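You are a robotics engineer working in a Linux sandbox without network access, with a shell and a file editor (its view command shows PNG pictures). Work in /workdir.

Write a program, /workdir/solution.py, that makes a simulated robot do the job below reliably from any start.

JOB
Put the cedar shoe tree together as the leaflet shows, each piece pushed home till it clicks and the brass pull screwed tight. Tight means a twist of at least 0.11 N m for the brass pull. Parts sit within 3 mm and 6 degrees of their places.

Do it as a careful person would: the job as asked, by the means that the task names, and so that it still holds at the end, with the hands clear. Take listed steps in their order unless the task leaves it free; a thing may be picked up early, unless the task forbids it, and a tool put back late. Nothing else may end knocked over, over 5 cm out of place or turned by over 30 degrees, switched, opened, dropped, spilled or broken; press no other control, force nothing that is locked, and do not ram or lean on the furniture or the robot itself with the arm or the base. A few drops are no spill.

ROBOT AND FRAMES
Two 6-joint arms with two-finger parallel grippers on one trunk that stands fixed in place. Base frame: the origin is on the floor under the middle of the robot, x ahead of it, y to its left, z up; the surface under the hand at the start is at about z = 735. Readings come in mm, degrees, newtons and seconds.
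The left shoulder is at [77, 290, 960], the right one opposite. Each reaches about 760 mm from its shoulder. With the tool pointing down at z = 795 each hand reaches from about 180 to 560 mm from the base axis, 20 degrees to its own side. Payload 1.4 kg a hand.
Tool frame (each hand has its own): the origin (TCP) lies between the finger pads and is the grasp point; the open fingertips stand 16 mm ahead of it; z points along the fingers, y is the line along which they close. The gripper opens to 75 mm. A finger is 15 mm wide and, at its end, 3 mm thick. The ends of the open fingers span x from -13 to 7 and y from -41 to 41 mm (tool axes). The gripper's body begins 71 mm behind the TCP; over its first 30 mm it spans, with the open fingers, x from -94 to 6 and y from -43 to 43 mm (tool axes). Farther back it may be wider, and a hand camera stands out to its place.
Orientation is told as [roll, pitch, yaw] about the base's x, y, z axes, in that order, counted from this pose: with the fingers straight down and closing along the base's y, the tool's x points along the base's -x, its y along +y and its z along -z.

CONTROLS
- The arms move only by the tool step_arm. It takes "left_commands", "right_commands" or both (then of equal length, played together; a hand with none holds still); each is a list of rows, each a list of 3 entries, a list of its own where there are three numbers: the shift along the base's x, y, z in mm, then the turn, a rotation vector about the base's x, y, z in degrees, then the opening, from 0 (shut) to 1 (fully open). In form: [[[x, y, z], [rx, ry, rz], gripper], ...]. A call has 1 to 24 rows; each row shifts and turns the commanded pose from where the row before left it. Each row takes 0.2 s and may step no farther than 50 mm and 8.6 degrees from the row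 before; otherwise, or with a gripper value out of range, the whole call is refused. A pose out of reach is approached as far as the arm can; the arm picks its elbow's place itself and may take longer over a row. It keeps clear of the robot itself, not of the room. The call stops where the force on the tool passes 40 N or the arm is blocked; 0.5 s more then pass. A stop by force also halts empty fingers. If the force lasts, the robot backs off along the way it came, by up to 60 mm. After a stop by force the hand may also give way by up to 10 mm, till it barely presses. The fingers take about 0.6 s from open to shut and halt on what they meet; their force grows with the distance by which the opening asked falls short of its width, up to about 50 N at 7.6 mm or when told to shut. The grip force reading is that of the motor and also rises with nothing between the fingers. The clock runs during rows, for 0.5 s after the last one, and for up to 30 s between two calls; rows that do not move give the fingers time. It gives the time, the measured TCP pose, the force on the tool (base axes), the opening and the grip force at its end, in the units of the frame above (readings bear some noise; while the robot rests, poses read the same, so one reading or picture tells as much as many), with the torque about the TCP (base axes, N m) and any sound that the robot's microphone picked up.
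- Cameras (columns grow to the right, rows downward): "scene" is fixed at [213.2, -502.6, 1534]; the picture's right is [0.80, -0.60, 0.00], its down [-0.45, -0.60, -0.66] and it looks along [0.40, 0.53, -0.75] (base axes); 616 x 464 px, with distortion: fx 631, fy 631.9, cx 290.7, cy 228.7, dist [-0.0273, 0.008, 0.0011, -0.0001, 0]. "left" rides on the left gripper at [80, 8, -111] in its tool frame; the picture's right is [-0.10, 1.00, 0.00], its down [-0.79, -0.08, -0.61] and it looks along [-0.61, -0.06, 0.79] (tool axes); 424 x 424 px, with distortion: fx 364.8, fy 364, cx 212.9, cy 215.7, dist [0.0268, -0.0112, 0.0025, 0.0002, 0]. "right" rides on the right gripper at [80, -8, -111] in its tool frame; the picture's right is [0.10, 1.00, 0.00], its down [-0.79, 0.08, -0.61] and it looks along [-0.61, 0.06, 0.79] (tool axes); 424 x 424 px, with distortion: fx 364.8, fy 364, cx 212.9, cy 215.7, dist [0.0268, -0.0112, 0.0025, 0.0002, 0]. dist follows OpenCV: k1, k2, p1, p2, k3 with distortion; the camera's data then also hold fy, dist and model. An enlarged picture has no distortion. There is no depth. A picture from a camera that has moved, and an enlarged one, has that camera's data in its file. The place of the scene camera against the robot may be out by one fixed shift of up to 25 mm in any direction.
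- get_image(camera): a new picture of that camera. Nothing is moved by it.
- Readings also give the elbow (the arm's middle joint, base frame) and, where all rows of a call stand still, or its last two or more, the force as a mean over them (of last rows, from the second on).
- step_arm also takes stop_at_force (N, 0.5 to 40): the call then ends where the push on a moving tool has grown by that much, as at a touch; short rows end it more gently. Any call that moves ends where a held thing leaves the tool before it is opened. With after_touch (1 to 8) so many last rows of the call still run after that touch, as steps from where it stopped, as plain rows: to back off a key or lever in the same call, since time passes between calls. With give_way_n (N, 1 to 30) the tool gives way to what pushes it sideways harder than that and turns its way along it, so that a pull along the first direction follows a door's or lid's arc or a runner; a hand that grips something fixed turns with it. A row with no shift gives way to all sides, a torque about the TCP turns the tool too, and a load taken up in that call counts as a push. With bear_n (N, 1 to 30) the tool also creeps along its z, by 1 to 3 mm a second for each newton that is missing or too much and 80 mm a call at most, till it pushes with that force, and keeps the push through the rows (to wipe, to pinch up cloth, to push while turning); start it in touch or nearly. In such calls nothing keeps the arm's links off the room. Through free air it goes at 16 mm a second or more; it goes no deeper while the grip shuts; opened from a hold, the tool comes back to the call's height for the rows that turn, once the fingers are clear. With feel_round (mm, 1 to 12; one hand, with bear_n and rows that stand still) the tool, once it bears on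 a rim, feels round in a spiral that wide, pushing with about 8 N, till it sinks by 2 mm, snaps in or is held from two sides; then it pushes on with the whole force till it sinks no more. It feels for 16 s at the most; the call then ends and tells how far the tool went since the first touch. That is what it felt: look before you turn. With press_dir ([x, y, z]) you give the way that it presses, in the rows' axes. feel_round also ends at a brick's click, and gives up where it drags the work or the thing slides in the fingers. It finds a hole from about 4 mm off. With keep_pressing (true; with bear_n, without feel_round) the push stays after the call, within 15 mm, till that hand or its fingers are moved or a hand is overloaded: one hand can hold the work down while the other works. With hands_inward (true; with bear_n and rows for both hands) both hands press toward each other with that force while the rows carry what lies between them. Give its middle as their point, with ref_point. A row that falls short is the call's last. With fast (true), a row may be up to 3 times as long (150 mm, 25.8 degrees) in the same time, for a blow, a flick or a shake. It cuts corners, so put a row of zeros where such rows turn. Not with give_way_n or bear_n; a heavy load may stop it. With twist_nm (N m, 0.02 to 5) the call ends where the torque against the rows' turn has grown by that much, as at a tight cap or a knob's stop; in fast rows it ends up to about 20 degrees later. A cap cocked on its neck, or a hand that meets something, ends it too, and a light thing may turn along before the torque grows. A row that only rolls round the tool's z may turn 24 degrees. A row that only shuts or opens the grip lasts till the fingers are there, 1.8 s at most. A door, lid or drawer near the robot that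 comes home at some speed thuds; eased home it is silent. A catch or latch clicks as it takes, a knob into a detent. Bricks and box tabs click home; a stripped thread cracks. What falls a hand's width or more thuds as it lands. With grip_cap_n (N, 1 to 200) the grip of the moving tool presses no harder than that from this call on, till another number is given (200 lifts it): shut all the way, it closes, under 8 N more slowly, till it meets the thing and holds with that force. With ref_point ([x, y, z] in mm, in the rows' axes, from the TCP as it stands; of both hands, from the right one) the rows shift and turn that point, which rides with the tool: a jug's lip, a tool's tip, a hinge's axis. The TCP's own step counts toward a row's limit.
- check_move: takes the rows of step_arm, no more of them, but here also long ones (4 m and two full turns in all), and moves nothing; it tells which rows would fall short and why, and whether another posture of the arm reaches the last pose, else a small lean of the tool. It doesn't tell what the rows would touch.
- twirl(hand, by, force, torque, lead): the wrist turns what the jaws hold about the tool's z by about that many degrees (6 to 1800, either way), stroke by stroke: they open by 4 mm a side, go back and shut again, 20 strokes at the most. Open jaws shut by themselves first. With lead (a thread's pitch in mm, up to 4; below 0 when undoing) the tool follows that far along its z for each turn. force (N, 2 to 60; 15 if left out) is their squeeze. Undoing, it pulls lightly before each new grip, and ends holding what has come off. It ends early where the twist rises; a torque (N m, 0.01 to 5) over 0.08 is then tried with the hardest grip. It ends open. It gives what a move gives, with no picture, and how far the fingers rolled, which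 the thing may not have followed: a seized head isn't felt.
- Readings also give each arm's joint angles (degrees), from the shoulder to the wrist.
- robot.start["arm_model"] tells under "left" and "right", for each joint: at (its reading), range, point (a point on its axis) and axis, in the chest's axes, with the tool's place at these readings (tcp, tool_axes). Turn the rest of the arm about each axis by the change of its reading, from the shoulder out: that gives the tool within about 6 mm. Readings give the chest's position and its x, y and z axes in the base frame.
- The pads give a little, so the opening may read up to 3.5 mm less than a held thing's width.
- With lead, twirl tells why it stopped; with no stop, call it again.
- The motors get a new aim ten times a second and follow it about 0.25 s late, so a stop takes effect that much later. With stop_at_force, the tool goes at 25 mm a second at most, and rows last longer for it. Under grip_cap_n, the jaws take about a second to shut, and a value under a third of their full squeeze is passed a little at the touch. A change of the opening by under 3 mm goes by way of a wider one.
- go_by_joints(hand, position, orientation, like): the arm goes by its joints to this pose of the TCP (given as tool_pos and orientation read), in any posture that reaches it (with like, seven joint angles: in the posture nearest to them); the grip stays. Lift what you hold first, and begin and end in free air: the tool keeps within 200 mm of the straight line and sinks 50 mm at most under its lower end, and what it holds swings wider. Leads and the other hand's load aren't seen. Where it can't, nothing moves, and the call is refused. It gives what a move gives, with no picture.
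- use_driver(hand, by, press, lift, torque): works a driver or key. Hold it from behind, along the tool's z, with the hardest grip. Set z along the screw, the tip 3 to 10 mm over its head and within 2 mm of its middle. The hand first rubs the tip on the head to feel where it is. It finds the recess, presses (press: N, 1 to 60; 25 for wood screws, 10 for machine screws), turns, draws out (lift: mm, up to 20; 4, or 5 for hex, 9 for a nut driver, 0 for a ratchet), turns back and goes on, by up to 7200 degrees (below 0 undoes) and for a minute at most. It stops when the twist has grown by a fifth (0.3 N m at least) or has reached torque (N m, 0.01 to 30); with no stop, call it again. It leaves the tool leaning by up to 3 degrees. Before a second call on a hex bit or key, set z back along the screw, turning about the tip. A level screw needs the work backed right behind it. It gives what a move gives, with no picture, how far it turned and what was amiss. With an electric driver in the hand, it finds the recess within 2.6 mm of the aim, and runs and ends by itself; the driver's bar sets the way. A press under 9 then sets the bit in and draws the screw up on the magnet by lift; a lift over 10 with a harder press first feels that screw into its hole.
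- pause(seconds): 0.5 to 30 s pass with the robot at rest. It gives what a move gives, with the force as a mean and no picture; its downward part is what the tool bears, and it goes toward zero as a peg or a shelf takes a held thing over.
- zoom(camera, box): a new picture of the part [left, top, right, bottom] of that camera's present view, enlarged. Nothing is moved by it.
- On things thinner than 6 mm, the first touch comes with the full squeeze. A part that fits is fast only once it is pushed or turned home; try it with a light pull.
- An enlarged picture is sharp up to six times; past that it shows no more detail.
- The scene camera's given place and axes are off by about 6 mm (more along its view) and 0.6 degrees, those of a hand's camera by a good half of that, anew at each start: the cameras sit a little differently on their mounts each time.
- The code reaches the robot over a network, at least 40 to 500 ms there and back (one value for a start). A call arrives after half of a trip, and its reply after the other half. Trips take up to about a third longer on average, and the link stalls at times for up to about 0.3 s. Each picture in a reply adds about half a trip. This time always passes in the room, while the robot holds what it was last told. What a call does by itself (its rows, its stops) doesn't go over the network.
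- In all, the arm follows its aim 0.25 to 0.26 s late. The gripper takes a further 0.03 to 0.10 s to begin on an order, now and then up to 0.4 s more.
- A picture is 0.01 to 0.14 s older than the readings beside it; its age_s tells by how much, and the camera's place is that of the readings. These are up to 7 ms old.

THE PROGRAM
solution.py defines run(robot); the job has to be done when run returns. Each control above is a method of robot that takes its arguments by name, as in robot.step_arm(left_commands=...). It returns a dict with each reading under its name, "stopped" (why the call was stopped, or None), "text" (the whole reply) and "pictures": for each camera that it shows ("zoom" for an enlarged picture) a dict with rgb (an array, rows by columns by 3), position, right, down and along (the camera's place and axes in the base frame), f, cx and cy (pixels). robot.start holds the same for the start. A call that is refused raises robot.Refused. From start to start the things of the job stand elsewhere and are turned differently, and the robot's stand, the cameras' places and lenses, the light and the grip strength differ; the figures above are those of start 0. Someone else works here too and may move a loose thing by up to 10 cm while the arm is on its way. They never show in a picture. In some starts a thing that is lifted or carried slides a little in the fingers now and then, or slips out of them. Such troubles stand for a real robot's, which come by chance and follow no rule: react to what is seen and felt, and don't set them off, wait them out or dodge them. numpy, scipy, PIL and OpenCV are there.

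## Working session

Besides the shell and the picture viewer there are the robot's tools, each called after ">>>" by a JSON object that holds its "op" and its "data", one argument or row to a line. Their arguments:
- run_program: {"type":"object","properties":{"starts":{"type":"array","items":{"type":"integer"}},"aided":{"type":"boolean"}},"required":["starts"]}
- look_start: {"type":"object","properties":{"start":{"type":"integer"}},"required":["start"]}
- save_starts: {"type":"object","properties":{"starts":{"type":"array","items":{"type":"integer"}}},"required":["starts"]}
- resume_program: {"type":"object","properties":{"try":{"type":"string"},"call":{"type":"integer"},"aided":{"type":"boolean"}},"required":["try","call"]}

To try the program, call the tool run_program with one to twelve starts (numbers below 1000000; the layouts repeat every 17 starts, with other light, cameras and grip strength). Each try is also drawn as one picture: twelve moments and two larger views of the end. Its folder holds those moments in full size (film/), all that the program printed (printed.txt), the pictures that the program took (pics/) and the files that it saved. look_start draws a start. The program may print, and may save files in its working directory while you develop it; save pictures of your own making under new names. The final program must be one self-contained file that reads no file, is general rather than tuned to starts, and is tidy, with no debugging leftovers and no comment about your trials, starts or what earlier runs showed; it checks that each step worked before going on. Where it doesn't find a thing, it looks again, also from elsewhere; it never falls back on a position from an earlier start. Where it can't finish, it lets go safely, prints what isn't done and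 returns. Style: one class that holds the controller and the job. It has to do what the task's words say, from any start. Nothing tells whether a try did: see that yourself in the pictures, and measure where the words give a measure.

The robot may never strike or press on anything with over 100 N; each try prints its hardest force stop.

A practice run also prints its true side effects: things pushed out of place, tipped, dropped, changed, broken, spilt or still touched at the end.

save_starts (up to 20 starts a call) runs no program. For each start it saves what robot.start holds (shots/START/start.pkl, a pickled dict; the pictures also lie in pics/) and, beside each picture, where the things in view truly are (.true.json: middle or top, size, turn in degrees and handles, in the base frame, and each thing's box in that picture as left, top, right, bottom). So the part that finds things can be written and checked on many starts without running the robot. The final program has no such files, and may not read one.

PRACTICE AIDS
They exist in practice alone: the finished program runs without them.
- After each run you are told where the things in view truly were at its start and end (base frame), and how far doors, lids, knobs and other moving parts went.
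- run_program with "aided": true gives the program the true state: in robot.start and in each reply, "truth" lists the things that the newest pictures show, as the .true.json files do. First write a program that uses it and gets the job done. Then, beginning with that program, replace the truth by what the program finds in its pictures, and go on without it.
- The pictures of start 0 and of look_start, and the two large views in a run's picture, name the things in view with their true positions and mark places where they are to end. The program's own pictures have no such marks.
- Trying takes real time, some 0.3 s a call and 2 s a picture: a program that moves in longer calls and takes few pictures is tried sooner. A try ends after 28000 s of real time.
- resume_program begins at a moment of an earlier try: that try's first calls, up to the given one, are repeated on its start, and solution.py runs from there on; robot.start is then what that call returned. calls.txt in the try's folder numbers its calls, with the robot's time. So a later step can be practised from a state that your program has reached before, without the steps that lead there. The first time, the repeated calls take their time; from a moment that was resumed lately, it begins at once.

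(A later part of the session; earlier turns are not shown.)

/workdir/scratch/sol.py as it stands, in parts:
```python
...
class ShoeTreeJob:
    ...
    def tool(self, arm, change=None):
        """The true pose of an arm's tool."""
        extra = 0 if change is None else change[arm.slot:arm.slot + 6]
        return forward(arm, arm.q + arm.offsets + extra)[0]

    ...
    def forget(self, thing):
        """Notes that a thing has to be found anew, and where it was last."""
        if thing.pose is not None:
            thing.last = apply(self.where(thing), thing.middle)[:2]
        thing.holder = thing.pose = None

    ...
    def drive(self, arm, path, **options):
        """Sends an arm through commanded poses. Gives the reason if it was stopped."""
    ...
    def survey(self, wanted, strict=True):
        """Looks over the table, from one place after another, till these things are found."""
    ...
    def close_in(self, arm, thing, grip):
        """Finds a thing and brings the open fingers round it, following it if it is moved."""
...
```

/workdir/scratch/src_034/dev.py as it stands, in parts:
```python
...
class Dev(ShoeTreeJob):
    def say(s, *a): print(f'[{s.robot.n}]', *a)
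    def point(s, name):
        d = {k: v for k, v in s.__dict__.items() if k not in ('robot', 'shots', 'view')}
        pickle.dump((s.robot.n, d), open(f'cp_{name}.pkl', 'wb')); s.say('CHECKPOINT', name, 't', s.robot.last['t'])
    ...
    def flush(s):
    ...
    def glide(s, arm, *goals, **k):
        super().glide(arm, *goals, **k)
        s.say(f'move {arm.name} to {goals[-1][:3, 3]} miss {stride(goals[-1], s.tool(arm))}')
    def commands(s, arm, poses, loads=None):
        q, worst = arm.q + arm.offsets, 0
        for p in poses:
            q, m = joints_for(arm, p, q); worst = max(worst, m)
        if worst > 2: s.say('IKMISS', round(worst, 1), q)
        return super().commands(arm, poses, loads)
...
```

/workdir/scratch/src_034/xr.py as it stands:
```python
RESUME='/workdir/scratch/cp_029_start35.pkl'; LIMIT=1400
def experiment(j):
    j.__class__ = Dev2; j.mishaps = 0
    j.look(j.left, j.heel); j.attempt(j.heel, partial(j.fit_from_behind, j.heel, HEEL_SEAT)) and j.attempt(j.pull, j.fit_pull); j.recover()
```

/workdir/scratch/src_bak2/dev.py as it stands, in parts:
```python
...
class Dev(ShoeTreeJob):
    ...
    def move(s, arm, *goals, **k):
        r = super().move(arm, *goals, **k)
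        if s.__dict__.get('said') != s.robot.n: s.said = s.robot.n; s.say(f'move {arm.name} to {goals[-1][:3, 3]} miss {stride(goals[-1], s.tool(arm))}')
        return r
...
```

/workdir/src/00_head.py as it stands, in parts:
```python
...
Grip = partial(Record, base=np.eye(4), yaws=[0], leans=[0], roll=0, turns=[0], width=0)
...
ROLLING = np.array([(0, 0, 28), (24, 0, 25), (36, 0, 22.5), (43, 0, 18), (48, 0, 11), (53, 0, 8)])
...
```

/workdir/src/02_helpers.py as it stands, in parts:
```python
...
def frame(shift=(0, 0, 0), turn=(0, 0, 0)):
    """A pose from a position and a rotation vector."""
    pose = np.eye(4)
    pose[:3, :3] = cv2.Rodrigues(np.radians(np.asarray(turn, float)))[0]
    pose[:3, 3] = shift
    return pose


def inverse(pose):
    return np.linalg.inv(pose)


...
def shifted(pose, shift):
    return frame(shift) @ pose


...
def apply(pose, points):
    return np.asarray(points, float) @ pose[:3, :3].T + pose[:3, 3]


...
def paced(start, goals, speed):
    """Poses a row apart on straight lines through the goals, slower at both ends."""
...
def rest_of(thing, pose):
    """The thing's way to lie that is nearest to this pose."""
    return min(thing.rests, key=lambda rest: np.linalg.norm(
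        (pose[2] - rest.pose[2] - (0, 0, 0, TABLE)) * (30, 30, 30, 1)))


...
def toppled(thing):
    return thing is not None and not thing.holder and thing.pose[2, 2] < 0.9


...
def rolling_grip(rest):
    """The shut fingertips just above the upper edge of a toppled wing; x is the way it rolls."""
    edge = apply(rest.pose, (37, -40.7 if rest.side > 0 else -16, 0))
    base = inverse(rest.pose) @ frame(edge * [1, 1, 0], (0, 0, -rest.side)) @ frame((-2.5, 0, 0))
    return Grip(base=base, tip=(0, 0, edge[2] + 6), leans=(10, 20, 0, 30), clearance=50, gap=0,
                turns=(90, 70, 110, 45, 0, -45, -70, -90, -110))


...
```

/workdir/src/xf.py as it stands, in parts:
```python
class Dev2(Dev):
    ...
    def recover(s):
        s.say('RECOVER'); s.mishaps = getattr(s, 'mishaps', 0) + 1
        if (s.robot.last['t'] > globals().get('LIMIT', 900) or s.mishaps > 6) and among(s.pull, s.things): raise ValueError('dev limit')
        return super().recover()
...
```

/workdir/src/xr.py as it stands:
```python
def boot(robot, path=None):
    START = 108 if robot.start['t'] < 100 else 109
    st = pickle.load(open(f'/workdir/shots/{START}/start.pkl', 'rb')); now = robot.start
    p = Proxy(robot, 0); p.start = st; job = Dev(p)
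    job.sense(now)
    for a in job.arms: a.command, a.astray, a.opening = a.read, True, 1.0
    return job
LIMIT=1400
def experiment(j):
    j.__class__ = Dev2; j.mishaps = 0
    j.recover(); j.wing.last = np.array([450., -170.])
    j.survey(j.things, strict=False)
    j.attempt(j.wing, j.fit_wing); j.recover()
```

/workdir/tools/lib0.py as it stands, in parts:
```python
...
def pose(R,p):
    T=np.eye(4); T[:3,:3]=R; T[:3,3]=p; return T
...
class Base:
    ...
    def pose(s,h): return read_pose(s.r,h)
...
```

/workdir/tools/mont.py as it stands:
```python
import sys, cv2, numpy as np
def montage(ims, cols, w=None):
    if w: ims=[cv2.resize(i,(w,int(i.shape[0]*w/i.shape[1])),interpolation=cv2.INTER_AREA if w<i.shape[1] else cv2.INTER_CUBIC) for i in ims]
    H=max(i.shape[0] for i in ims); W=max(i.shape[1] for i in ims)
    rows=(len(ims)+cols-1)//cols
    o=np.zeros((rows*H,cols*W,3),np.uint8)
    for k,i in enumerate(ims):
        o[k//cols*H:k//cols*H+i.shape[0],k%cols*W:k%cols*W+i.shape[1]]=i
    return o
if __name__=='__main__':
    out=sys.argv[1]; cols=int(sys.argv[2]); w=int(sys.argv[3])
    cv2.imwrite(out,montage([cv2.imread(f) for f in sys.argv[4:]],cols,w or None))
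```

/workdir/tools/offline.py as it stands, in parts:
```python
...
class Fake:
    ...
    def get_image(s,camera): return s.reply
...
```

```bash
cd /workdir && grep -E "ROLL|Trouble|step_arm" runs/036_start108/log.txt | cut -c1-200; echo; grep -E "ROLL|Trouble|step_arm|PICK|PUT" runs/037_start109/log.txt | cut -c1-300; sed -n '/ROLL/,$p' runs/036_start108/log.txt | grep -v tube | head -40 | cut -c1-200; cat tools/show.sh
```

```text
[32] ROLL [ 445.6 -123.3  719. ] [-0.01, 1.0, -0.0]
Trouble with the side wing: the side wing has not come to stand.
[45] ROLL [ 445.4 -124.   717.7] [-0.01, 1.0, 0.0]
Trouble with the side wing: the side wing has not come to stand.
[58] ROLL [ 444.3 -124.6  717.4] [-0.0, 1.0, 0.0]
Trouble with the side wing: the side wing has not come to stand.
[70] ROLL [ 443.1 -125.4  717.2] [-0.01, 1.0, 0.0]
Trouble with the side wing: the side wing has not come to stand.
[83] ROLL [ 442.4 -125.2  716.3] [-0.02, 1.0, -0.01]
Trouble with the side wing: the side wing has not come to stand.
[95] ROLL [ 441.4 -125.6  716.5] [-0.01, 1.0, -0.01]
Trouble with the side wing: the side wing has not come to stand.
    s.say('ROLL', s.wing.pose[:3, 3], (-s.wing.pose[2, :3]).round(2).tolist()); ShoeTreeJob.roll_wing(s)
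    raise Trouble("the side wing has not come to stand")

[17] ROLL [ 377.5 -167.4  781.4] [0.21, -0.66, 0.72]
Trouble with the side wing: the side wing has not come to stand.
[32] ROLL [ 401.5 -172.9  783. ] [0.21, -0.64, 0.74]
Trouble with the side wing: the side wing has not come to stand.
[46] ROLL [ 443.7 -182.8  781.5] [0.19, -0.65, 0.73]
Trouble with the side wing: the side wing has not come to stand.
[60] ROLL [ 485.6 -195.7  782.2] [0.2, -0.65, 0.73]
Trouble with the side wing: the side wing has not come to stand.
[73] ROLL [ 588.6 -238.2  782.6] [0.23, -0.62, 0.75]
  [85] step_arm: stops so far: 1, the hardest at 40 N | stopped in row 6 (right hand): the force on the tool passed its limit at 40 N (the readings are from after the stop); the commanded pose is now the measured one stopped in row 6 (right hand): the force on the tool passed its limit at 40 N (the 
Trouble with the side wing: the right arm was stopped (stopped in row 6 (right hand): the force on the tool passed its limit at 40 N (the readings are from after the stop); the commanded pose is now the measured one).
  [86] step_arm: stops so far: 2, the hardest at 40 N | stopped in row 3 (right hand): the force on the tool passed its limit at 40 N (the readings are from after the stop); the commanded pose is now the measured one stopped in row 3 (right hand): the force on the tool passed its limit at 40 N (the 
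Trouble with the right hand: the right arm was stopped (stopped in row 3 (right hand): the force on the tool passed its limit at 40 N (the readings are from after the stop); the commanded pose is now the measured one).
  [87] step_arm: stops so far: 3, the hardest at 40 N | stopped in row 5 (right hand): the force on the tool passed its limit at 40 N (the readings are from after the stop); the commanded pose is now the measured one stopped in row 5 (right hand): the force on the tool passed its limit at 40 N (the 
Trouble with the right hand: the right arm was stopped (stopped in row 5 (right hand): the force on the tool passed its limit at 40 N (the readings are from after the stop); the commanded pose is now the measured one).
  [88] step_arm: stops so far: 4, the hardest at 40 N | stopped in row 4 (right hand): the force on the tool passed its limit at 40 N (the readings are from after the stop); the commanded pose is now the measured one stopped in row 4 (right hand): the force on the tool passed its limit at 40 N (the 
Trouble with the side wing: the right arm was stopped (stopped in row 4 (right hand): the force on the tool passed its limit at 40 N (the readings are from after the stop); the commanded pose is now the measured one).
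    raise Trouble(f"the {arm.name} arm was stopped ({stopped})")
[32] ROLL [ 445.6 -123.3  719. ] [-0.01, 1.0, -0.0]
[33] move right to [ 443.2 -114.3  870.5] miss [-1.3 -0.4 -1.3 -0.3  0.3 -0.2]
[34] track right toe block: True q=[0.99] shown=0.29 n=70 [ 1.2  3.8  1.1  0.5  0.  -0.1] 
[34] track right side wing: True q=[1.0] shown=0.99 n=166 [-0.7 -3.3  1.9  0.3 -0.3  0.8] 
[35] move right to [ 459.3 -144.6  830.7] miss [-0.6  0.5  0.7 -0.2 -0.  -0. ]
[36] track right side wing: True q=[1.0] shown=0.99 n=212 [-1.   0.6  0.5 -0.2 -0.2 -0. ] 
[37] move right to [ 460.2 -145.3  825.7] miss [-1.3 -0.2 -1.7 -0.1  0.5  0.1]
[38] move right to [ 464.  -152.6  781.4] miss [-2.2 -0.9 -1.5 -0.   0.2 -0. ]
[39] move right to [ 464.  -152.6  781.4] miss [ 1.   1.1  1.3  0.1 -0.3  0.1]
[40] move right to [ 464.  -152.6  781.4] miss [-0.3 -0.7 -0.1 -0.1  0.  -0. ]
[42] move right to [ 420.9 -173.5  822.5] miss [ 2.3  1.1  1.5 -0.1 -0.3  0.1]
[43] move right to [ 339.2 -212.6  984.6] miss [ 0.7  0.5  0.5  0.  -0.3  0.1]
[44] track right toe block: True q=[1.0] shown=0.21 n=48 [ 0.4 -4.3 -1.  -0.5 -0.1  0.1] 
[44] detect right side wing: True (array([ 445.4, -124. ,  717.7]), -59) 
Trouble with the side wing: the side wing has not come to stand.
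[44] RECOVER
[45] move right to [ 283.6 -390.   940.9] miss [-1.8 -0.5 -1.1  0.3  0.2 -0.2]
[45] ROLL [ 445.4 -124.   717.7] [-0.01, 1.0, 0.0]
[46] move right to [ 443.2 -115.3  869.3] miss [ 1.1  1.8  1.   0.1 -0.1 -0. ]
[47] track right toe block: True q=[1.0] shown=0.21 n=53 [-0.1  2.3  0.3  0.3  0.1 -0. ] 
[47] track right side wing: True q=[1.0] shown=0.99 n=166 [-0.5 -2.3  0.7  0.1 -0.1  0.3] 
[48] move right to [ 460.5 -143.8  829.7] miss [-0.8  0.5  1.2 -0.2  0.2 -0.4]
[49] track right side wing: True q=[0.99] shown=0.99 n=209 [ 1.3  0.3  0.2 -0.2  0.3 -0.1] 
[50] move right to [ 461.3 -144.2  824.6] miss [-2.1 -1.  -1.4 -0.   0.3 -0. ]
[51] move right to [ 465.2 -151.4  780.3] miss [ 0.5 -0.3 -1.  -0.  -0.2 -0.3]
[52] move right to [ 465.2 -151.4  780.3] miss [-0.4  0.9  0.1  0.  -0.2 -0. ]
[53] move right to [ 465.2 -151.4  780.3] miss [ 0.2  0.4  0.7 -0.  -0.2  0.3]
[55] move right to [ 422.4 -175.8  820.4] miss [ 1.4 -0.1 -0.7  0.1 -0.  -0.1]
[56] move right to [ 339.2 -211.5  985.1] miss [ 0.3 -0.2  0.9 -0.1 -0.1  0.2]
[57] track right toe block: True q=[1.0] shown=0.21 n=48 [ 0.8 -3.9 -1.  -0.4 -0.2  0.4] 
[57] detect right side wing: True (array([ 444.3, -124.6,  717.4]), -57) 
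Trouble with the side wing: the side wing has not come to stand.
[57] RECOVER
[58] move right to [ 283.6 -390.   940.9] miss [-0.2  0.8  0.3  0.  -0.3  0. ]
[58] ROLL [ 444.3 -124.6  717.4] [-0.0, 1.0, 0.0]
[59] move right to [ 442.6 -116.9  869.1] miss [ 0.1  0.4  0.3 -0.   0.  -0.2]
[60] track right toe block: True q=[1.0] shown=0.19 n=49 [-1.   2.  -0.   0.4  0.1  0. ] 
[60] track right side wing: True q=[0.99] shown=0.99 n=169 [ 0.7 -0.9  0.3 -0.1  0.5 -0.2] 
[61] move right to [ 460.8 -143.8  829.1] miss [-0.5  1.  -0.8  0.1  0.1  0.1]
[62] track right side wing: True q=[1.0] shown=1.00 n=211 [ 0.8  0.2  0.6 -0.1  0.2 -0.1] 
#!/bin/sh
# show.sh rundir first last cols width
cd /workdir; f=""; for i in $1/o*.jpg; do n=$(basename $i .jpg | tr -d o); if [ $(expr $n + 0) -ge ${2:-0} ] && [ $(expr $n + 0) -le ${3:-9999} ]; then f="$f $i"; fi; done
python3 tools/mont.py scratch/a.png ${4:-4} ${5:-424} $f
```

View /workdir/runs/037_start109/film.png

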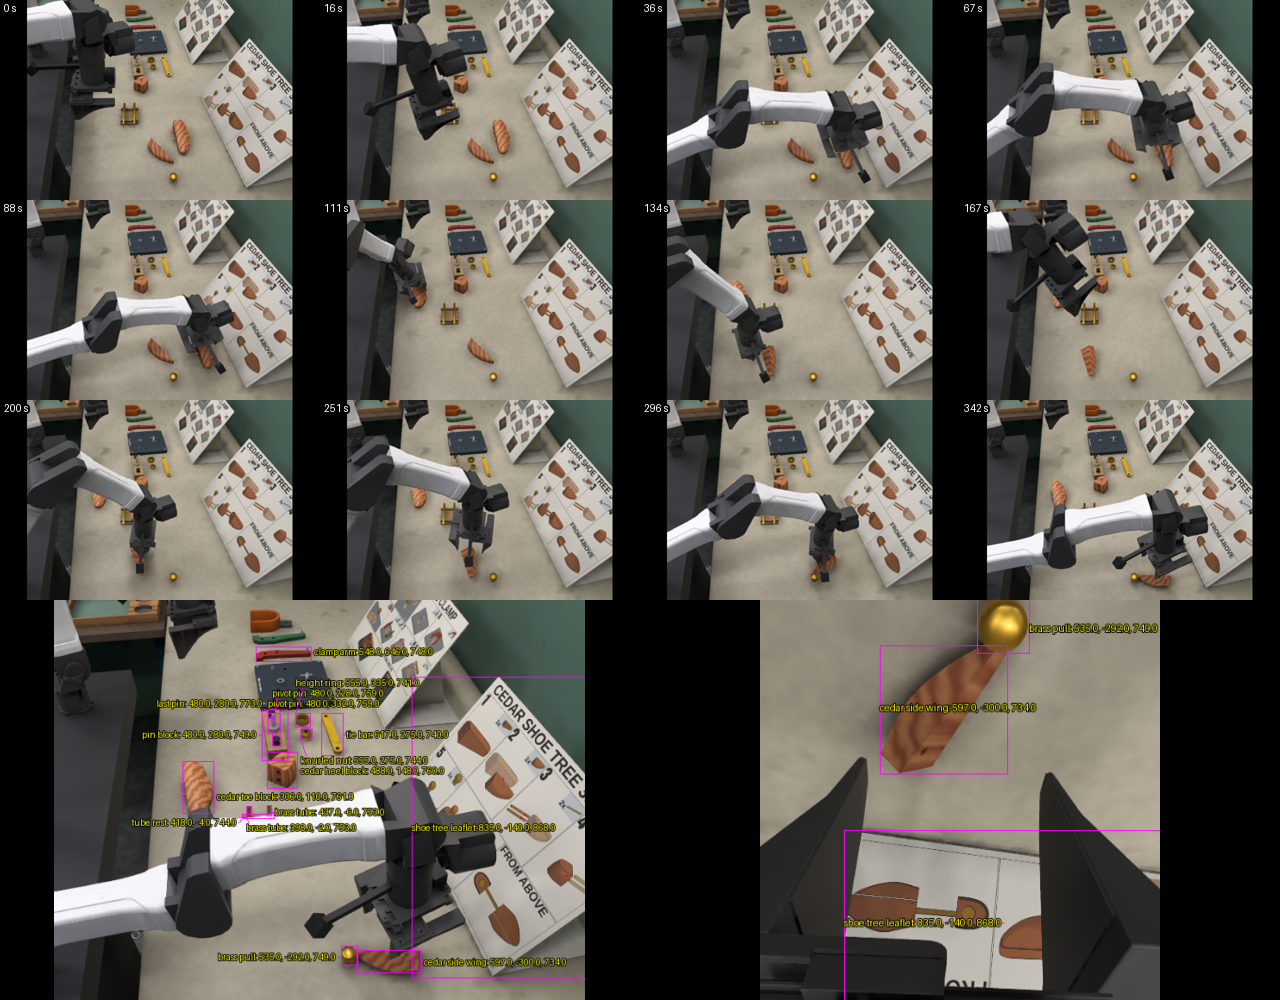

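```bash
cd /workdir && grep -v -E "tube|heel" runs/037_start109/log.txt | sed -n '/\[73\] ROLL/,$p' | cut -c1-200 | head -30; cat >> src/xr.py <<'E'
def stepwise(s, arm, path, k=4):
    for i in range(0, len(path), k):
        s.drive(arm, path[i:i + k] + path[i:i + k][-1:])
        tip = apply(inverse(s.B) @ s.tool(arm), (0, 0, 16))
        s.say('step', i, 'tip', tip, 'aim', apply(inverse(s.B) @ s.poses[min(i + k, len(path)) - 1], (0, 0, 16)), 'F', s.robot.last[arm.name + '_force'])
        im = s.robot.get_image(camera=arm.name)['pictures'][arm.name]['rgb']; cv2.imwrite(f'o{s.robot.n:03d}.jpg', im[..., ::-1])
def experiment(j):
    j.__class__ = Dev2; j.mishaps = 0
    j.recover(); j.wing.last = np.array([450., -170.])
    j.survey([j.wing]); self = j
    wing, rest = self.wing, rest_of(self.wing, self.wing.pose)
    grip, track = rolling_grip(rest), ROLLING[int(rest.side > 0):]
    arm = self.right
    grasp = self.close_in(arm, wing, grip); j.flush()
    j.B = wing.pose @ grip.base
    im = j.robot.get_image(camera=arm.name)['pictures'][arm.name]['rgb']; cv2.imwrite(f'o{j.robot.n:03d}.jpg', im[..., ::-1])
    j.point('above')
    shifts = (track - (track[0, 0], 0, grip.tip[2])) @ (wing.pose @ grip.base)[:3, :3].T
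    j.poses = poses = paced(self.tool(arm), [shifted(wing.pose @ grasp.pose, s) for s in shifts], 2.5)
    loads = [(np.array([0, 0, -2.0]), pose[:3, 3]) for pose in poses]
    stepwise(j, arm, self.commands(arm, poses, loads), 3)
E
tools/build.sh src/dev.py src/xf.py src/xr.py
```

```text
[73] ROLL [ 588.6 -238.2  782.6] [0.23, -0.62, 0.75]
[74] move right to [ 518.8 -272.4  874.2] miss [ 1.9  0.9  1.5 -0.1 -0.3  0. ]
[75] track right side wing: True q=[1.0] shown=0.87 n=173 [-2.1  3.4 -0.3 -0.3 -0.2 -0.1] 
[75] track right brass pull: True q=[0.95] shown=0.93 n=64 [ 2.2 -3.7  1.4 -0.4 -0.3 -0.4] 
[76] move right to [ 548.7 -261.6  834.1] miss [-1.4 -0.  -3.8  0.   0.3  0. ]
[77] track right side wing: True q=[1.0] shown=0.79 n=178 [-1.1 -0.2 -1.8  0.3 -0.3 -0.2] 
[78] move right to [ 549.7 -260.8  828.8] miss [ 2.4  1.3  2.6  0.  -0.3 -0.1]
[79] move right to [ 557.7 -258.4  784.6] miss [-1.4 -0.3  2.4 -0.   0.2 -0.1]
[80] move right to [ 557.7 -258.4  784.6] miss [ 1.2  0.  -0.1  0.  -0.2  0.1]
[81] move right to [ 557.7 -258.4  784.6] miss [-1.7 -0.4 -0.5  0.   0.4 -0.1]
[84] move right to [ 573.6 -317.7  830.2] miss [ 2.7  0.2  2.1 -0.1 -0.4 -0. ]
  [85] step_arm: stops so far: 1, the hardest at 40 N | stopped in row 6 (right hand): the force on the tool passed its limit at 40 N (the readings are from after the stop); the commanded pose is now 
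Trouble with the side wing: the right arm was stopped (stopped in row 6 (right hand): the force on the tool passed its limit at 40 N (the readings are from after the stop); the commanded pose is now t
[85] RECOVER
  [86] step_arm: stops so far: 2, the hardest at 40 N | stopped in row 3 (right hand): the force on the tool passed its limit at 40 N (the readings are from after the stop); the commanded pose is now 
Trouble with the right hand: the right arm was stopped (stopped in row 3 (right hand): the force on the tool passed its limit at 40 N (the readings are from after the stop); the commanded pose is now 
  [87] step_arm: stops so far: 3, the hardest at 40 N | stopped in row 5 (right hand): the force on the tool passed its limit at 40 N (the readings are from after the stop); the commanded pose is now 
Trouble with the right hand: the right arm was stopped (stopped in row 5 (right hand): the force on the tool passed its limit at 40 N (the readings are from after the stop); the commanded pose is now 
  [88] step_arm: stops so far: 4, the hardest at 40 N | stopped in row 4 (right hand): the force on the tool passed its limit at 40 N (the readings are from after the stop); the commanded pose is now 
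Trouble with the side wing: the right arm was stopped (stopped in row 4 (right hand): the force on the tool passed its limit at 40 N (the readings are from after the stop); the commanded pose is now t
[88] RECOVER
Traceback (most recent call last):
  File "solution.py", line 1643, in attempt
    self.survey([self.toe, part])
    ~~~~~~~~~~~^^^^^^^^^^^^^^^^^^
  File "solution.py", line 1069, in survey
    self.travel(arm, self.lookout(arm, spot), height=170)
    ~~~~~~~~~~~^^^^^^^^^^^^^^^^^^^^^^^^^^^^^^^^^^^^^^^^^^
  File "solution.py", line 1001, in travel
    return self.move(arm, *self.arc(arm, first, last), goal)
```

>>> {"op": "resume_program", "data": {
  "try": "034_start108",
  "call": 45
}}

```text
start 108: the program ran to its end; ended at 125 s after 28 calls; force stops 0; side effects: none; picture: runs/038_start108/film.png
truly, at the start (base frame, mm): cedar toe block middle [499.0, -49.0, 761.0], turned -168.0 degrees; cedar side wing middle [484.0, -184.0, 759.0], turned -12.0 degrees; brass tube middle [361.0, 142.0, 753.0], turned 142.0 degrees; brass tube middle [392.0, 117.0, 753.0], turned 142.0 degrees; cedar heel block middle [517.0, 211.0, 760.0], turned 32.0 degrees; brass pull middle [580.0, 14.0, 749.0], turned 82.0 degrees; tube rest middle [377.0, 129.0, 744.0], turned -128.0 degrees; pivot pin middle [380.0, 328.0, 759.0], turned 180.0 degrees; last pin middle [380.0, 380.0, 773.0], turned 180.0 degrees; pin block middle [380.0, 380.0, 749.0], turned -90.0 degrees; pivot pin middle [380.0, 432.0, 759.0], turned 180.0 degrees; knurled nut middle [455.0, 375.0, 744.0], turned 180.0 degrees; tie bar middle [517.0, 375.0, 740.0], turned -88.0 degrees; height ring middle [455.0, 435.0, 741.0], turned 180.0 degrees
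truly, at the end (base frame, mm): cedar toe block middle [319.0, -208.0, 761.0], turned -178.0 degrees; cedar side wing middle [490.0, -165.0, 748.0], turned 30.0 degrees; brass tube middle [361.0, 142.0, 753.0], turned 142.0 degrees; brass tube middle [392.0, 117.0, 753.0], turned 142.0 degrees; cedar heel block middle [517.0, 211.0, 760.0], turned 32.0 degrees; brass pull middle [580.0, 14.0, 749.0], turned 82.0 degrees; last pin middle [380.0, 380.0, 773.0], turned 180.0 degrees; pivot pin middle [380.0, 432.0, 759.0], turned 180.0 degrees; pivot pin middle [380.0, 328.0, 759.0], turned 180.0 degrees; pin block middle [380.0, 380.0, 749.0], turned -90.0 degrees; knurled nut middle [455.0, 375.0, 744.0], turned 180.0 degrees; height ring middle [455.0, 435.0, 741.0], turned 180.0 degrees; tie bar middle [517.0, 375.0, 740.0], turned -88.0 degrees; tube rest middle [377.0, 129.0, 744.0], turned -128.0 degrees; shoe tree leaflet middle [738.0, -13.0, 868.0], turned -91.0 degrees; clamp arm middle [448.0, 746.0, 748.0], turned -93.0 degrees
[28] CHECKPOINT end t 124.6
```

>>> {"op": "resume_program", "data": {
  "try": "034_start109",
  "call": 70
}}

```text
start 109: the program ran to its end; ended at 195 s after 38 calls; force stops 0; side effects: wt wing is still touched; picture: runs/039_start109/film.png
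truly, at the start (base frame, mm): cedar toe block middle [599.0, -149.0, 761.0], turned -168.0 degrees; cedar side wing middle [504.0, -201.0, 759.0], turned -12.0 degrees; brass tube middle [398.0, -2.0, 753.0], turned 174.0 degrees; brass tube middle [437.0, -6.0, 753.0], turned 174.0 degrees; cedar heel block middle [488.0, 148.0, 760.0], turned -15.0 degrees; brass pull middle [532.0, -291.0, 749.0], turned -12.0 degrees; tube rest middle [418.0, -4.0, 744.0], turned -96.0 degrees; pivot pin middle [480.0, 228.0, 759.0], turned 180.0 degrees; last pin middle [480.0, 280.0, 773.0], turned 180.0 degrees; pin block middle [480.0, 280.0, 749.0], turned -90.0 degrees; pivot pin middle [480.0, 332.0, 759.0], turned 180.0 degrees; knurled nut middle [555.0, 275.0, 744.0], turned 180.0 degrees
truly, at the end (base frame, mm): cedar toe block middle [306.0, 110.0, 761.0], turned -164.0 degrees; cedar side wing middle [441.0, -216.0, 738.0], turned 173.0 degrees; brass tube middle [398.0, -2.0, 753.0], turned 174.0 degrees; brass tube middle [437.0, -6.0, 753.0], turned 174.0 degrees; cedar heel block middle [488.0, 148.0, 760.0], turned -15.0 degrees; brass pull middle [532.0, -291.0, 749.0], turned -12.0 degrees; tube rest middle [418.0, -4.0, 744.0], turned -96.0 degrees; pivot pin middle [480.0, 332.0, 759.0], turned 180.0 degrees; last pin middle [480.0, 280.0, 773.0], turned 180.0 degrees; pin block middle [480.0, 280.0, 749.0], turned -90.0 degrees; pivot pin middle [480.0, 228.0, 759.0], turned 180.0 degrees; height ring middle [555.0, 335.0, 741.0], turned 180.0 degrees; knurled nut middle [555.0, 275.0, 744.0], turned 180.0 degrees; shoe tree leaflet middle [835.0, -140.0, 868.0], turned -86.0 degrees; tie bar middle [617.0, 275.0, 740.0], turned -88.0 degrees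; clamp arm middle [548.0, 646.0, 748.0], turned -93.0 degrees
[38] CHECKPOINT end t 194.4
```

```bash
cd /workdir; grep -E "step |CHECK" runs/038_start108/log.txt runs/039_start109/log.txt | cut -c1-200; python3 tools/mont.py scratch/a.png 5 380 $(ls runs/038_start108/o*.jpg | tail -8) $(ls runs/039_start109/o*.jpg | tail -12)
```

```text
runs/038_start108/log.txt:[14] CHECKPOINT above t 110.6
runs/038_start108/log.txt:[15] step 0 tip [ 3.   0.4 26. ] aim [ 0.  0. 25.] F [0.1, -0.1, 3.4]
runs/038_start108/log.txt:[17] step 3 tip [ 3.   0.6 26.1] aim [ 7.2  0.  23.5] F [1.4, 1.5, 2.9]
runs/038_start108/log.txt:[19] step 6 tip [17.5 -0.6 19.5] aim [13.8  0.  21.4] F [0.4, 0.9, 0.6]
runs/038_start108/log.txt:[21] step 9 tip [22.8  0.8 13.6] aim [19.  0. 18.] F [1.1, 0.8, 0.4]
runs/038_start108/log.txt:[23] step 12 tip [28.8 -0.   6.9] aim [22.8  0.  12.8] F [1.1, 0.7, 0.0]
runs/038_start108/log.txt:[25] step 15 tip [32.7 -0.2  3.4] aim [27.3  0.   9. ] F [0.8, 0.9, -0.2]
runs/038_start108/log.txt:[27] step 18 tip [34.8 -0.3  1.8] aim [29.  0.  8.] F [1.1, 0.1, -0.3]
runs/038_start108/log.txt:[28] CHECKPOINT end t 124.6
runs/039_start109/log.txt:[18] CHECKPOINT above t 174.5
runs/039_start109/log.txt:[19] step 0 tip [-2.3 -2.4 26.1] aim [-0.1  0.1 30. ] F [-1.0, -0.4, 1.5]
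runs/039_start109/log.txt:[21] step 3 tip [ 2.  -2.3 24.5] aim [ 4.8  0.  27.4] F [-1.2, 0.4, 2.4]
runs/039_start109/log.txt:[23] step 6 tip [ 8.8 -2.4 24.9] aim [12.   0.  26.5] F [-1.5, 0.1, 0.7]
runs/039_start109/log.txt:[25] step 9 tip [14.4 -2.  24.9] aim [19.2  0.  25.6] F [-1.0, 0.4, 1.9]
runs/039_start109/log.txt:[27] step 12 tip [22.5 -1.7 24.9] aim [26.4  0.  24.5] F [-2.3, 1.5, 2.9]
runs/039_start109/log.txt:[29] step 15 tip [28.6 -1.3 25. ] aim [33.6  0.  23. ] F [-2.8, -0.1, 2.6]
runs/039_start109/log.txt:[31] step 18 tip [35.9 -0.6 24.8] aim [39.5  0.  20.3] F [-2.9, -0.8, 4.8]
runs/039_start109/log.txt:[33] step 21 tip [40.4 -0.1 24.3] aim [44.3 -0.  16.2] F [-1.0, 1.3, 6.4]
runs/039_start109/log.txt:[35] step 24 tip [45.   0.2 23.4] aim [48.  0. 11.] F [-4.3, 0.4, 10.7]
runs/039_start109/log.txt:[37] step 27 tip [45.5  0.  23.1] aim [53.  0.  8.] F [-4.7, 0.4, 11.6]
runs/039_start109/log.txt:[38] CHECKPOINT end t 194.4
```

View /workdir/scratch/a.png

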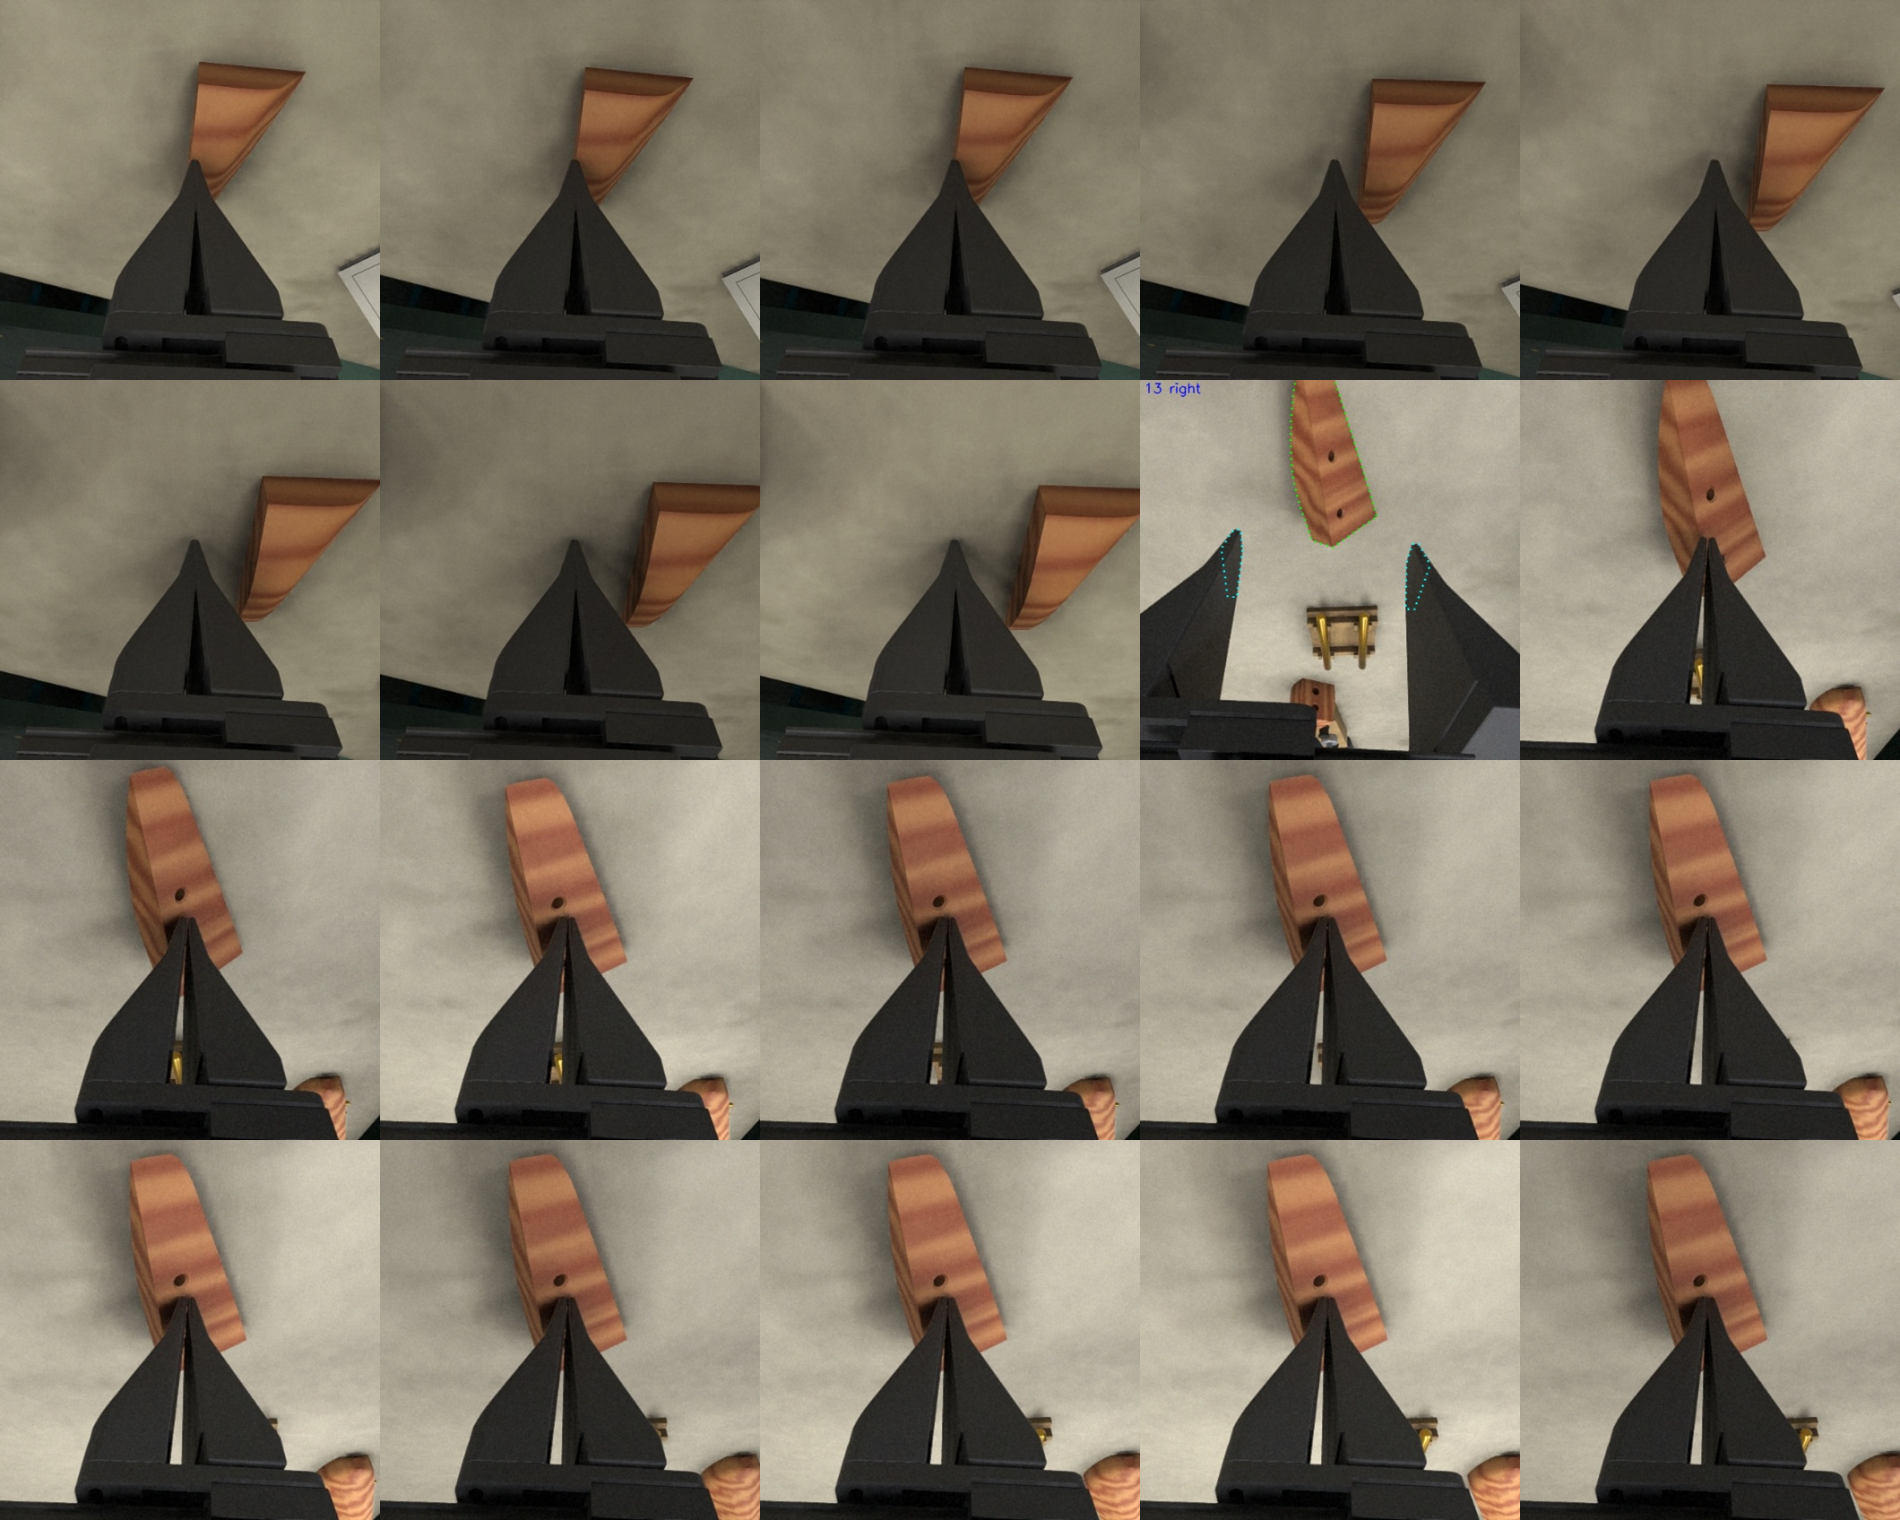

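```bash
cd /workdir && python3 - <<'E'
s=open('src/xr.py').read()
s=s[:s.index('def stepwise')]+'''
def snap(s, arm):
    s.flush(); im = s.robot.get_image(camera=arm.name)['pictures'][arm.name]['rgb']; cv2.imwrite(f'p{s.robot.n:03d}.jpg', im[..., ::-1])
def trial(self, inboard, press, speed):
    wing, rest = self.wing, rest_of(self.wing, self.wing.pose)
    grip, track = rolling_grip(rest), ROLLING[int(rest.side > 0):]
    grip.base = grip.base @ frame((2.5 - inboard, 0, 0)); arm = self.right
    grasp = self.close_in(arm, wing, grip)
    B = wing.pose @ grip.base; start = wing.pose @ grasp.pose
    self.glide(arm, shifted(start, (0, 0, -8)), speed=3); snap(self, arm)
    landed = apply(inverse(B) @ self.tool(arm), (0, 0, 16))
    shifts = (track - (track[0, 0], 0, grip.tip[2])) @ B[:3, :3].T
    poses = [shifted(start, (0, 0, -8))] * 2 + paced(shifted(start, (0, 0, -8)), [shifted(start, s) for s in shifts[1:]], speed)
    loads = [(np.array([0, 0, -press]), pose[:3, 3]) for pose in poses]
    path = self.commands(arm, poses, loads)
    self.drive(arm, path); snap(self, arm)
    ended = apply(inverse(B) @ self.tool(arm), (0, 0, 16))
    clear = shifted(self.tool(arm), shifts[-1] - shifts[-2] + (0, 0, 6))
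    self.move(arm, clear, shifted(clear, 2 * (shifts[-1] - shifts[-2]) + (0, 0, 70)), speed=12)
    self.forget(wing); self.survey([wing])
    self.say('TRIAL side', rest.side, 'inboard', inboard, 'press', press, 'speed', speed, 'landed', landed, 'ended', ended, '->', rest_of(wing, wing.pose).tilt, wing.pose[:3, 3])
def topple(self, side):
    arm, wing = self.right, self.wing
    y = -60 if side > 0 else 0
    g = Grip(tip=(25, y, 31), yaws=(180, 150, 210, 120, 240), leans=(10, 20), clearance=55, gap=0)
    grasp = self.close_in(arm, wing, g); start = wing.pose @ grasp.pose
    end = shifted(start, wing.pose[:3, 1] * (52 if side > 0 else -48))
    self.move(arm, end, shifted(end, (0, 0, 70)), speed=8)
    self.forget(wing); self.survey([wing]); self.say('TOPPLED', rest_of(wing, wing.pose).tilt, wing.pose[:3, 3])
def experiment(j):
    j.__class__ = Dev2; j.mishaps = 0
    j.recover(); j.wing.last = np.array([450., -170.])
    j.survey([j.wing]); side = rest_of(j.wing, j.wing.pose).side
    for inboard, press, speed in ([(3, 2, 2.5), (5, 2, 2.5), (4, 1, 2.5), (3, 3, 2.5), (6, 2, 2.5), (4, 2, 5)] if side > 0 else [(0, 2, 2.5), (-1, 2, 2.5), (1, 1, 2.5), (0, 3, 2.5)]):
        if not toppled(j.wing): topple(j, side)
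        if toppled(j.wing): trial(j, inboard, press, speed)
'''
open('src/xr.py','w').write(s)
E
tools/build.sh src/dev.py src/xf.py src/xr.py
```

```text
(no output)
```

>>> {"op": "resume_program", "data": {
  "try": "034_start108",
  "call": 45
}}

```text
start 108: the program ran to its end; ended at 267 s after 91 calls; force stops 0; side effects: none; picture: runs/040_start108/film.png
truly, at the start (base frame, mm): cedar toe block middle [499.0, -49.0, 761.0], turned -168.0 degrees; cedar side wing middle [484.0, -184.0, 759.0], turned -12.0 degrees; brass tube middle [361.0, 142.0, 753.0], turned 142.0 degrees; brass tube middle [392.0, 117.0, 753.0], turned 142.0 degrees; cedar heel block middle [517.0, 211.0, 760.0], turned 32.0 degrees; brass pull middle [580.0, 14.0, 749.0], turned 82.0 degrees; tube rest middle [377.0, 129.0, 744.0], turned -128.0 degrees; pivot pin middle [380.0, 328.0, 759.0], turned 180.0 degrees; last pin middle [380.0, 380.0, 773.0], turned 180.0 degrees; pin block middle [380.0, 380.0, 749.0], turned -90.0 degrees; pivot pin middle [380.0, 432.0, 759.0], turned 180.0 degrees; knurled nut middle [455.0, 375.0, 744.0], turned 180.0 degrees; tie bar middle [517.0, 375.0, 740.0], turned -88.0 degrees; height ring middle [455.0, 435.0, 741.0], turned 180.0 degrees
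truly, at the end (base frame, mm): cedar toe block middle [319.0, -208.0, 761.0], turned -178.0 degrees; cedar side wing middle [484.0, -164.0, 748.0], turned 42.0 degrees; brass tube middle [361.0, 142.0, 753.0], turned 142.0 degrees; brass tube middle [392.0, 117.0, 753.0], turned 142.0 degrees; cedar heel block middle [517.0, 211.0, 760.0], turned 32.0 degrees; brass pull middle [580.0, 14.0, 749.0], turned 82.0 degrees; last pin middle [380.0, 380.0, 773.0], turned 180.0 degrees; pivot pin middle [380.0, 432.0, 759.0], turned 180.0 degrees; pin block middle [380.0, 380.0, 749.0], turned -90.0 degrees; knurled nut middle [455.0, 375.0, 744.0], turned 180.0 degrees; height ring middle [455.0, 435.0, 741.0], turned 180.0 degrees; tie bar middle [517.0, 375.0, 740.0], turned -88.0 degrees; tube rest middle [377.0, 129.0, 744.0], turned -128.0 degrees; clamp arm middle [448.0, 746.0, 748.0], turned -93.0 degrees
[91] CHECKPOINT end t 266.1
```

>>> {"op": "resume_program", "data": {
  "try": "034_start109",
  "call": 70
}}

```text
start 109: the program ran to its end; ended at 256 s after 53 calls; force stops 0; side effects: none; picture: runs/041_start109/film.png
truly, at the start (base frame, mm): cedar toe block middle [599.0, -149.0, 761.0], turned -168.0 degrees; cedar side wing middle [504.0, -201.0, 759.0], turned -12.0 degrees; brass tube middle [398.0, -2.0, 753.0], turned 174.0 degrees; brass tube middle [437.0, -6.0, 753.0], turned 174.0 degrees; cedar heel block middle [488.0, 148.0, 760.0], turned -15.0 degrees; brass pull middle [532.0, -291.0, 749.0], turned -12.0 degrees; tube rest middle [418.0, -4.0, 744.0], turned -96.0 degrees; pivot pin middle [480.0, 228.0, 759.0], turned 180.0 degrees; last pin middle [480.0, 280.0, 773.0], turned 180.0 degrees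; pin block middle [480.0, 280.0, 749.0], turned -90.0 degrees; pivot pin middle [480.0, 332.0, 759.0], turned 180.0 degrees; knurled nut middle [555.0, 275.0, 744.0], turned 180.0 degrees
truly, at the end (base frame, mm): cedar toe block middle [306.0, 110.0, 761.0], turned -164.0 degrees; cedar side wing middle [340.0, -210.0, 759.0], turned -7.0 degrees; brass tube middle [398.0, -2.0, 753.0], turned 174.0 degrees; brass tube middle [437.0, -6.0, 753.0], turned 174.0 degrees; cedar heel block middle [488.0, 148.0, 760.0], turned -15.0 degrees; brass pull middle [532.0, -291.0, 749.0], turned -12.0 degrees; last pin middle [480.0, 280.0, 773.0], turned 180.0 degrees; pin block middle [480.0, 280.0, 749.0], turned -90.0 degrees; pivot pin middle [480.0, 228.0, 759.0], turned 180.0 degrees; tube rest middle [418.0, -4.0, 744.0], turned -96.0 degrees; height ring middle [555.0, 335.0, 741.0], turned 180.0 degrees; knurled nut middle [555.0, 275.0, 744.0], turned 180.0 degrees; tie bar middle [617.0, 275.0, 740.0], turned -88.0 degrees; clamp arm middle [548.0, 646.0, 748.0], turned -93.0 degrees
[53] CHECKPOINT end t 255.0
```

```bash
cd /workdir; grep -h -E "TRIAL|TOPPLED|Error" runs/040_start108/log.txt runs/041_start109/log.txt | cut -c1-200; python3 tools/mont.py scratch/a.png 6 320 runs/040_start108/p*.jpg runs/041_start109/p*.jpg
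```

```text
[19] TRIAL side 90 inboard 3 press 2 speed 2.5 landed [ 0.2 -0.  26.4] ended [33.1 -0.6  4.3] -> 90 [ 453.5 -131.3  718.4]
[34] TRIAL side 90 inboard 5 press 2 speed 2.5 landed [-1.1  0.2 25.9] ended [29.  -0.4  9.6] -> 90 [ 453.9 -132.4  718.5]
[48] TRIAL side 90 inboard 4 press 1 speed 2.5 landed [-0.2  0.9 25.8] ended [31.2  0.7  6.2] -> 90 [ 452.2 -135.8  718.4]
[63] TRIAL side 90 inboard 3 press 3 speed 2.5 landed [ 1.1 -0.8 26.2] ended [35.5 -1.2  2.8] -> 90 [ 453.4 -134.6  718. ]
[77] TRIAL side 90 inboard 6 press 2 speed 2.5 landed [-0.5 -0.3 26.3] ended [ 1.8  1.4 25.8] -> 90 [ 453.1 -135.3  718.4]
[91] TRIAL side 90 inboard 4 press 2 speed 5 landed [ 0.5 -0.6 25.7] ended [33.7 -2.   4.5] -> 90 [ 453.5 -136.8  718. ]
[25] TRIAL side -90 inboard 0 press 2 speed 2.5 landed [ 2.5  0.8 30.2] ended [47.3 -1.5  5. ] -> 0 [ 431.6 -184.7  735. ]
[34] TOPPLED 0 [ 393.7 -158.   735. ]
[43] TOPPLED 0 [ 351.1 -151.5  735. ]
[53] TOPPLED 0 [ 309.  -160.6  735. ]
```

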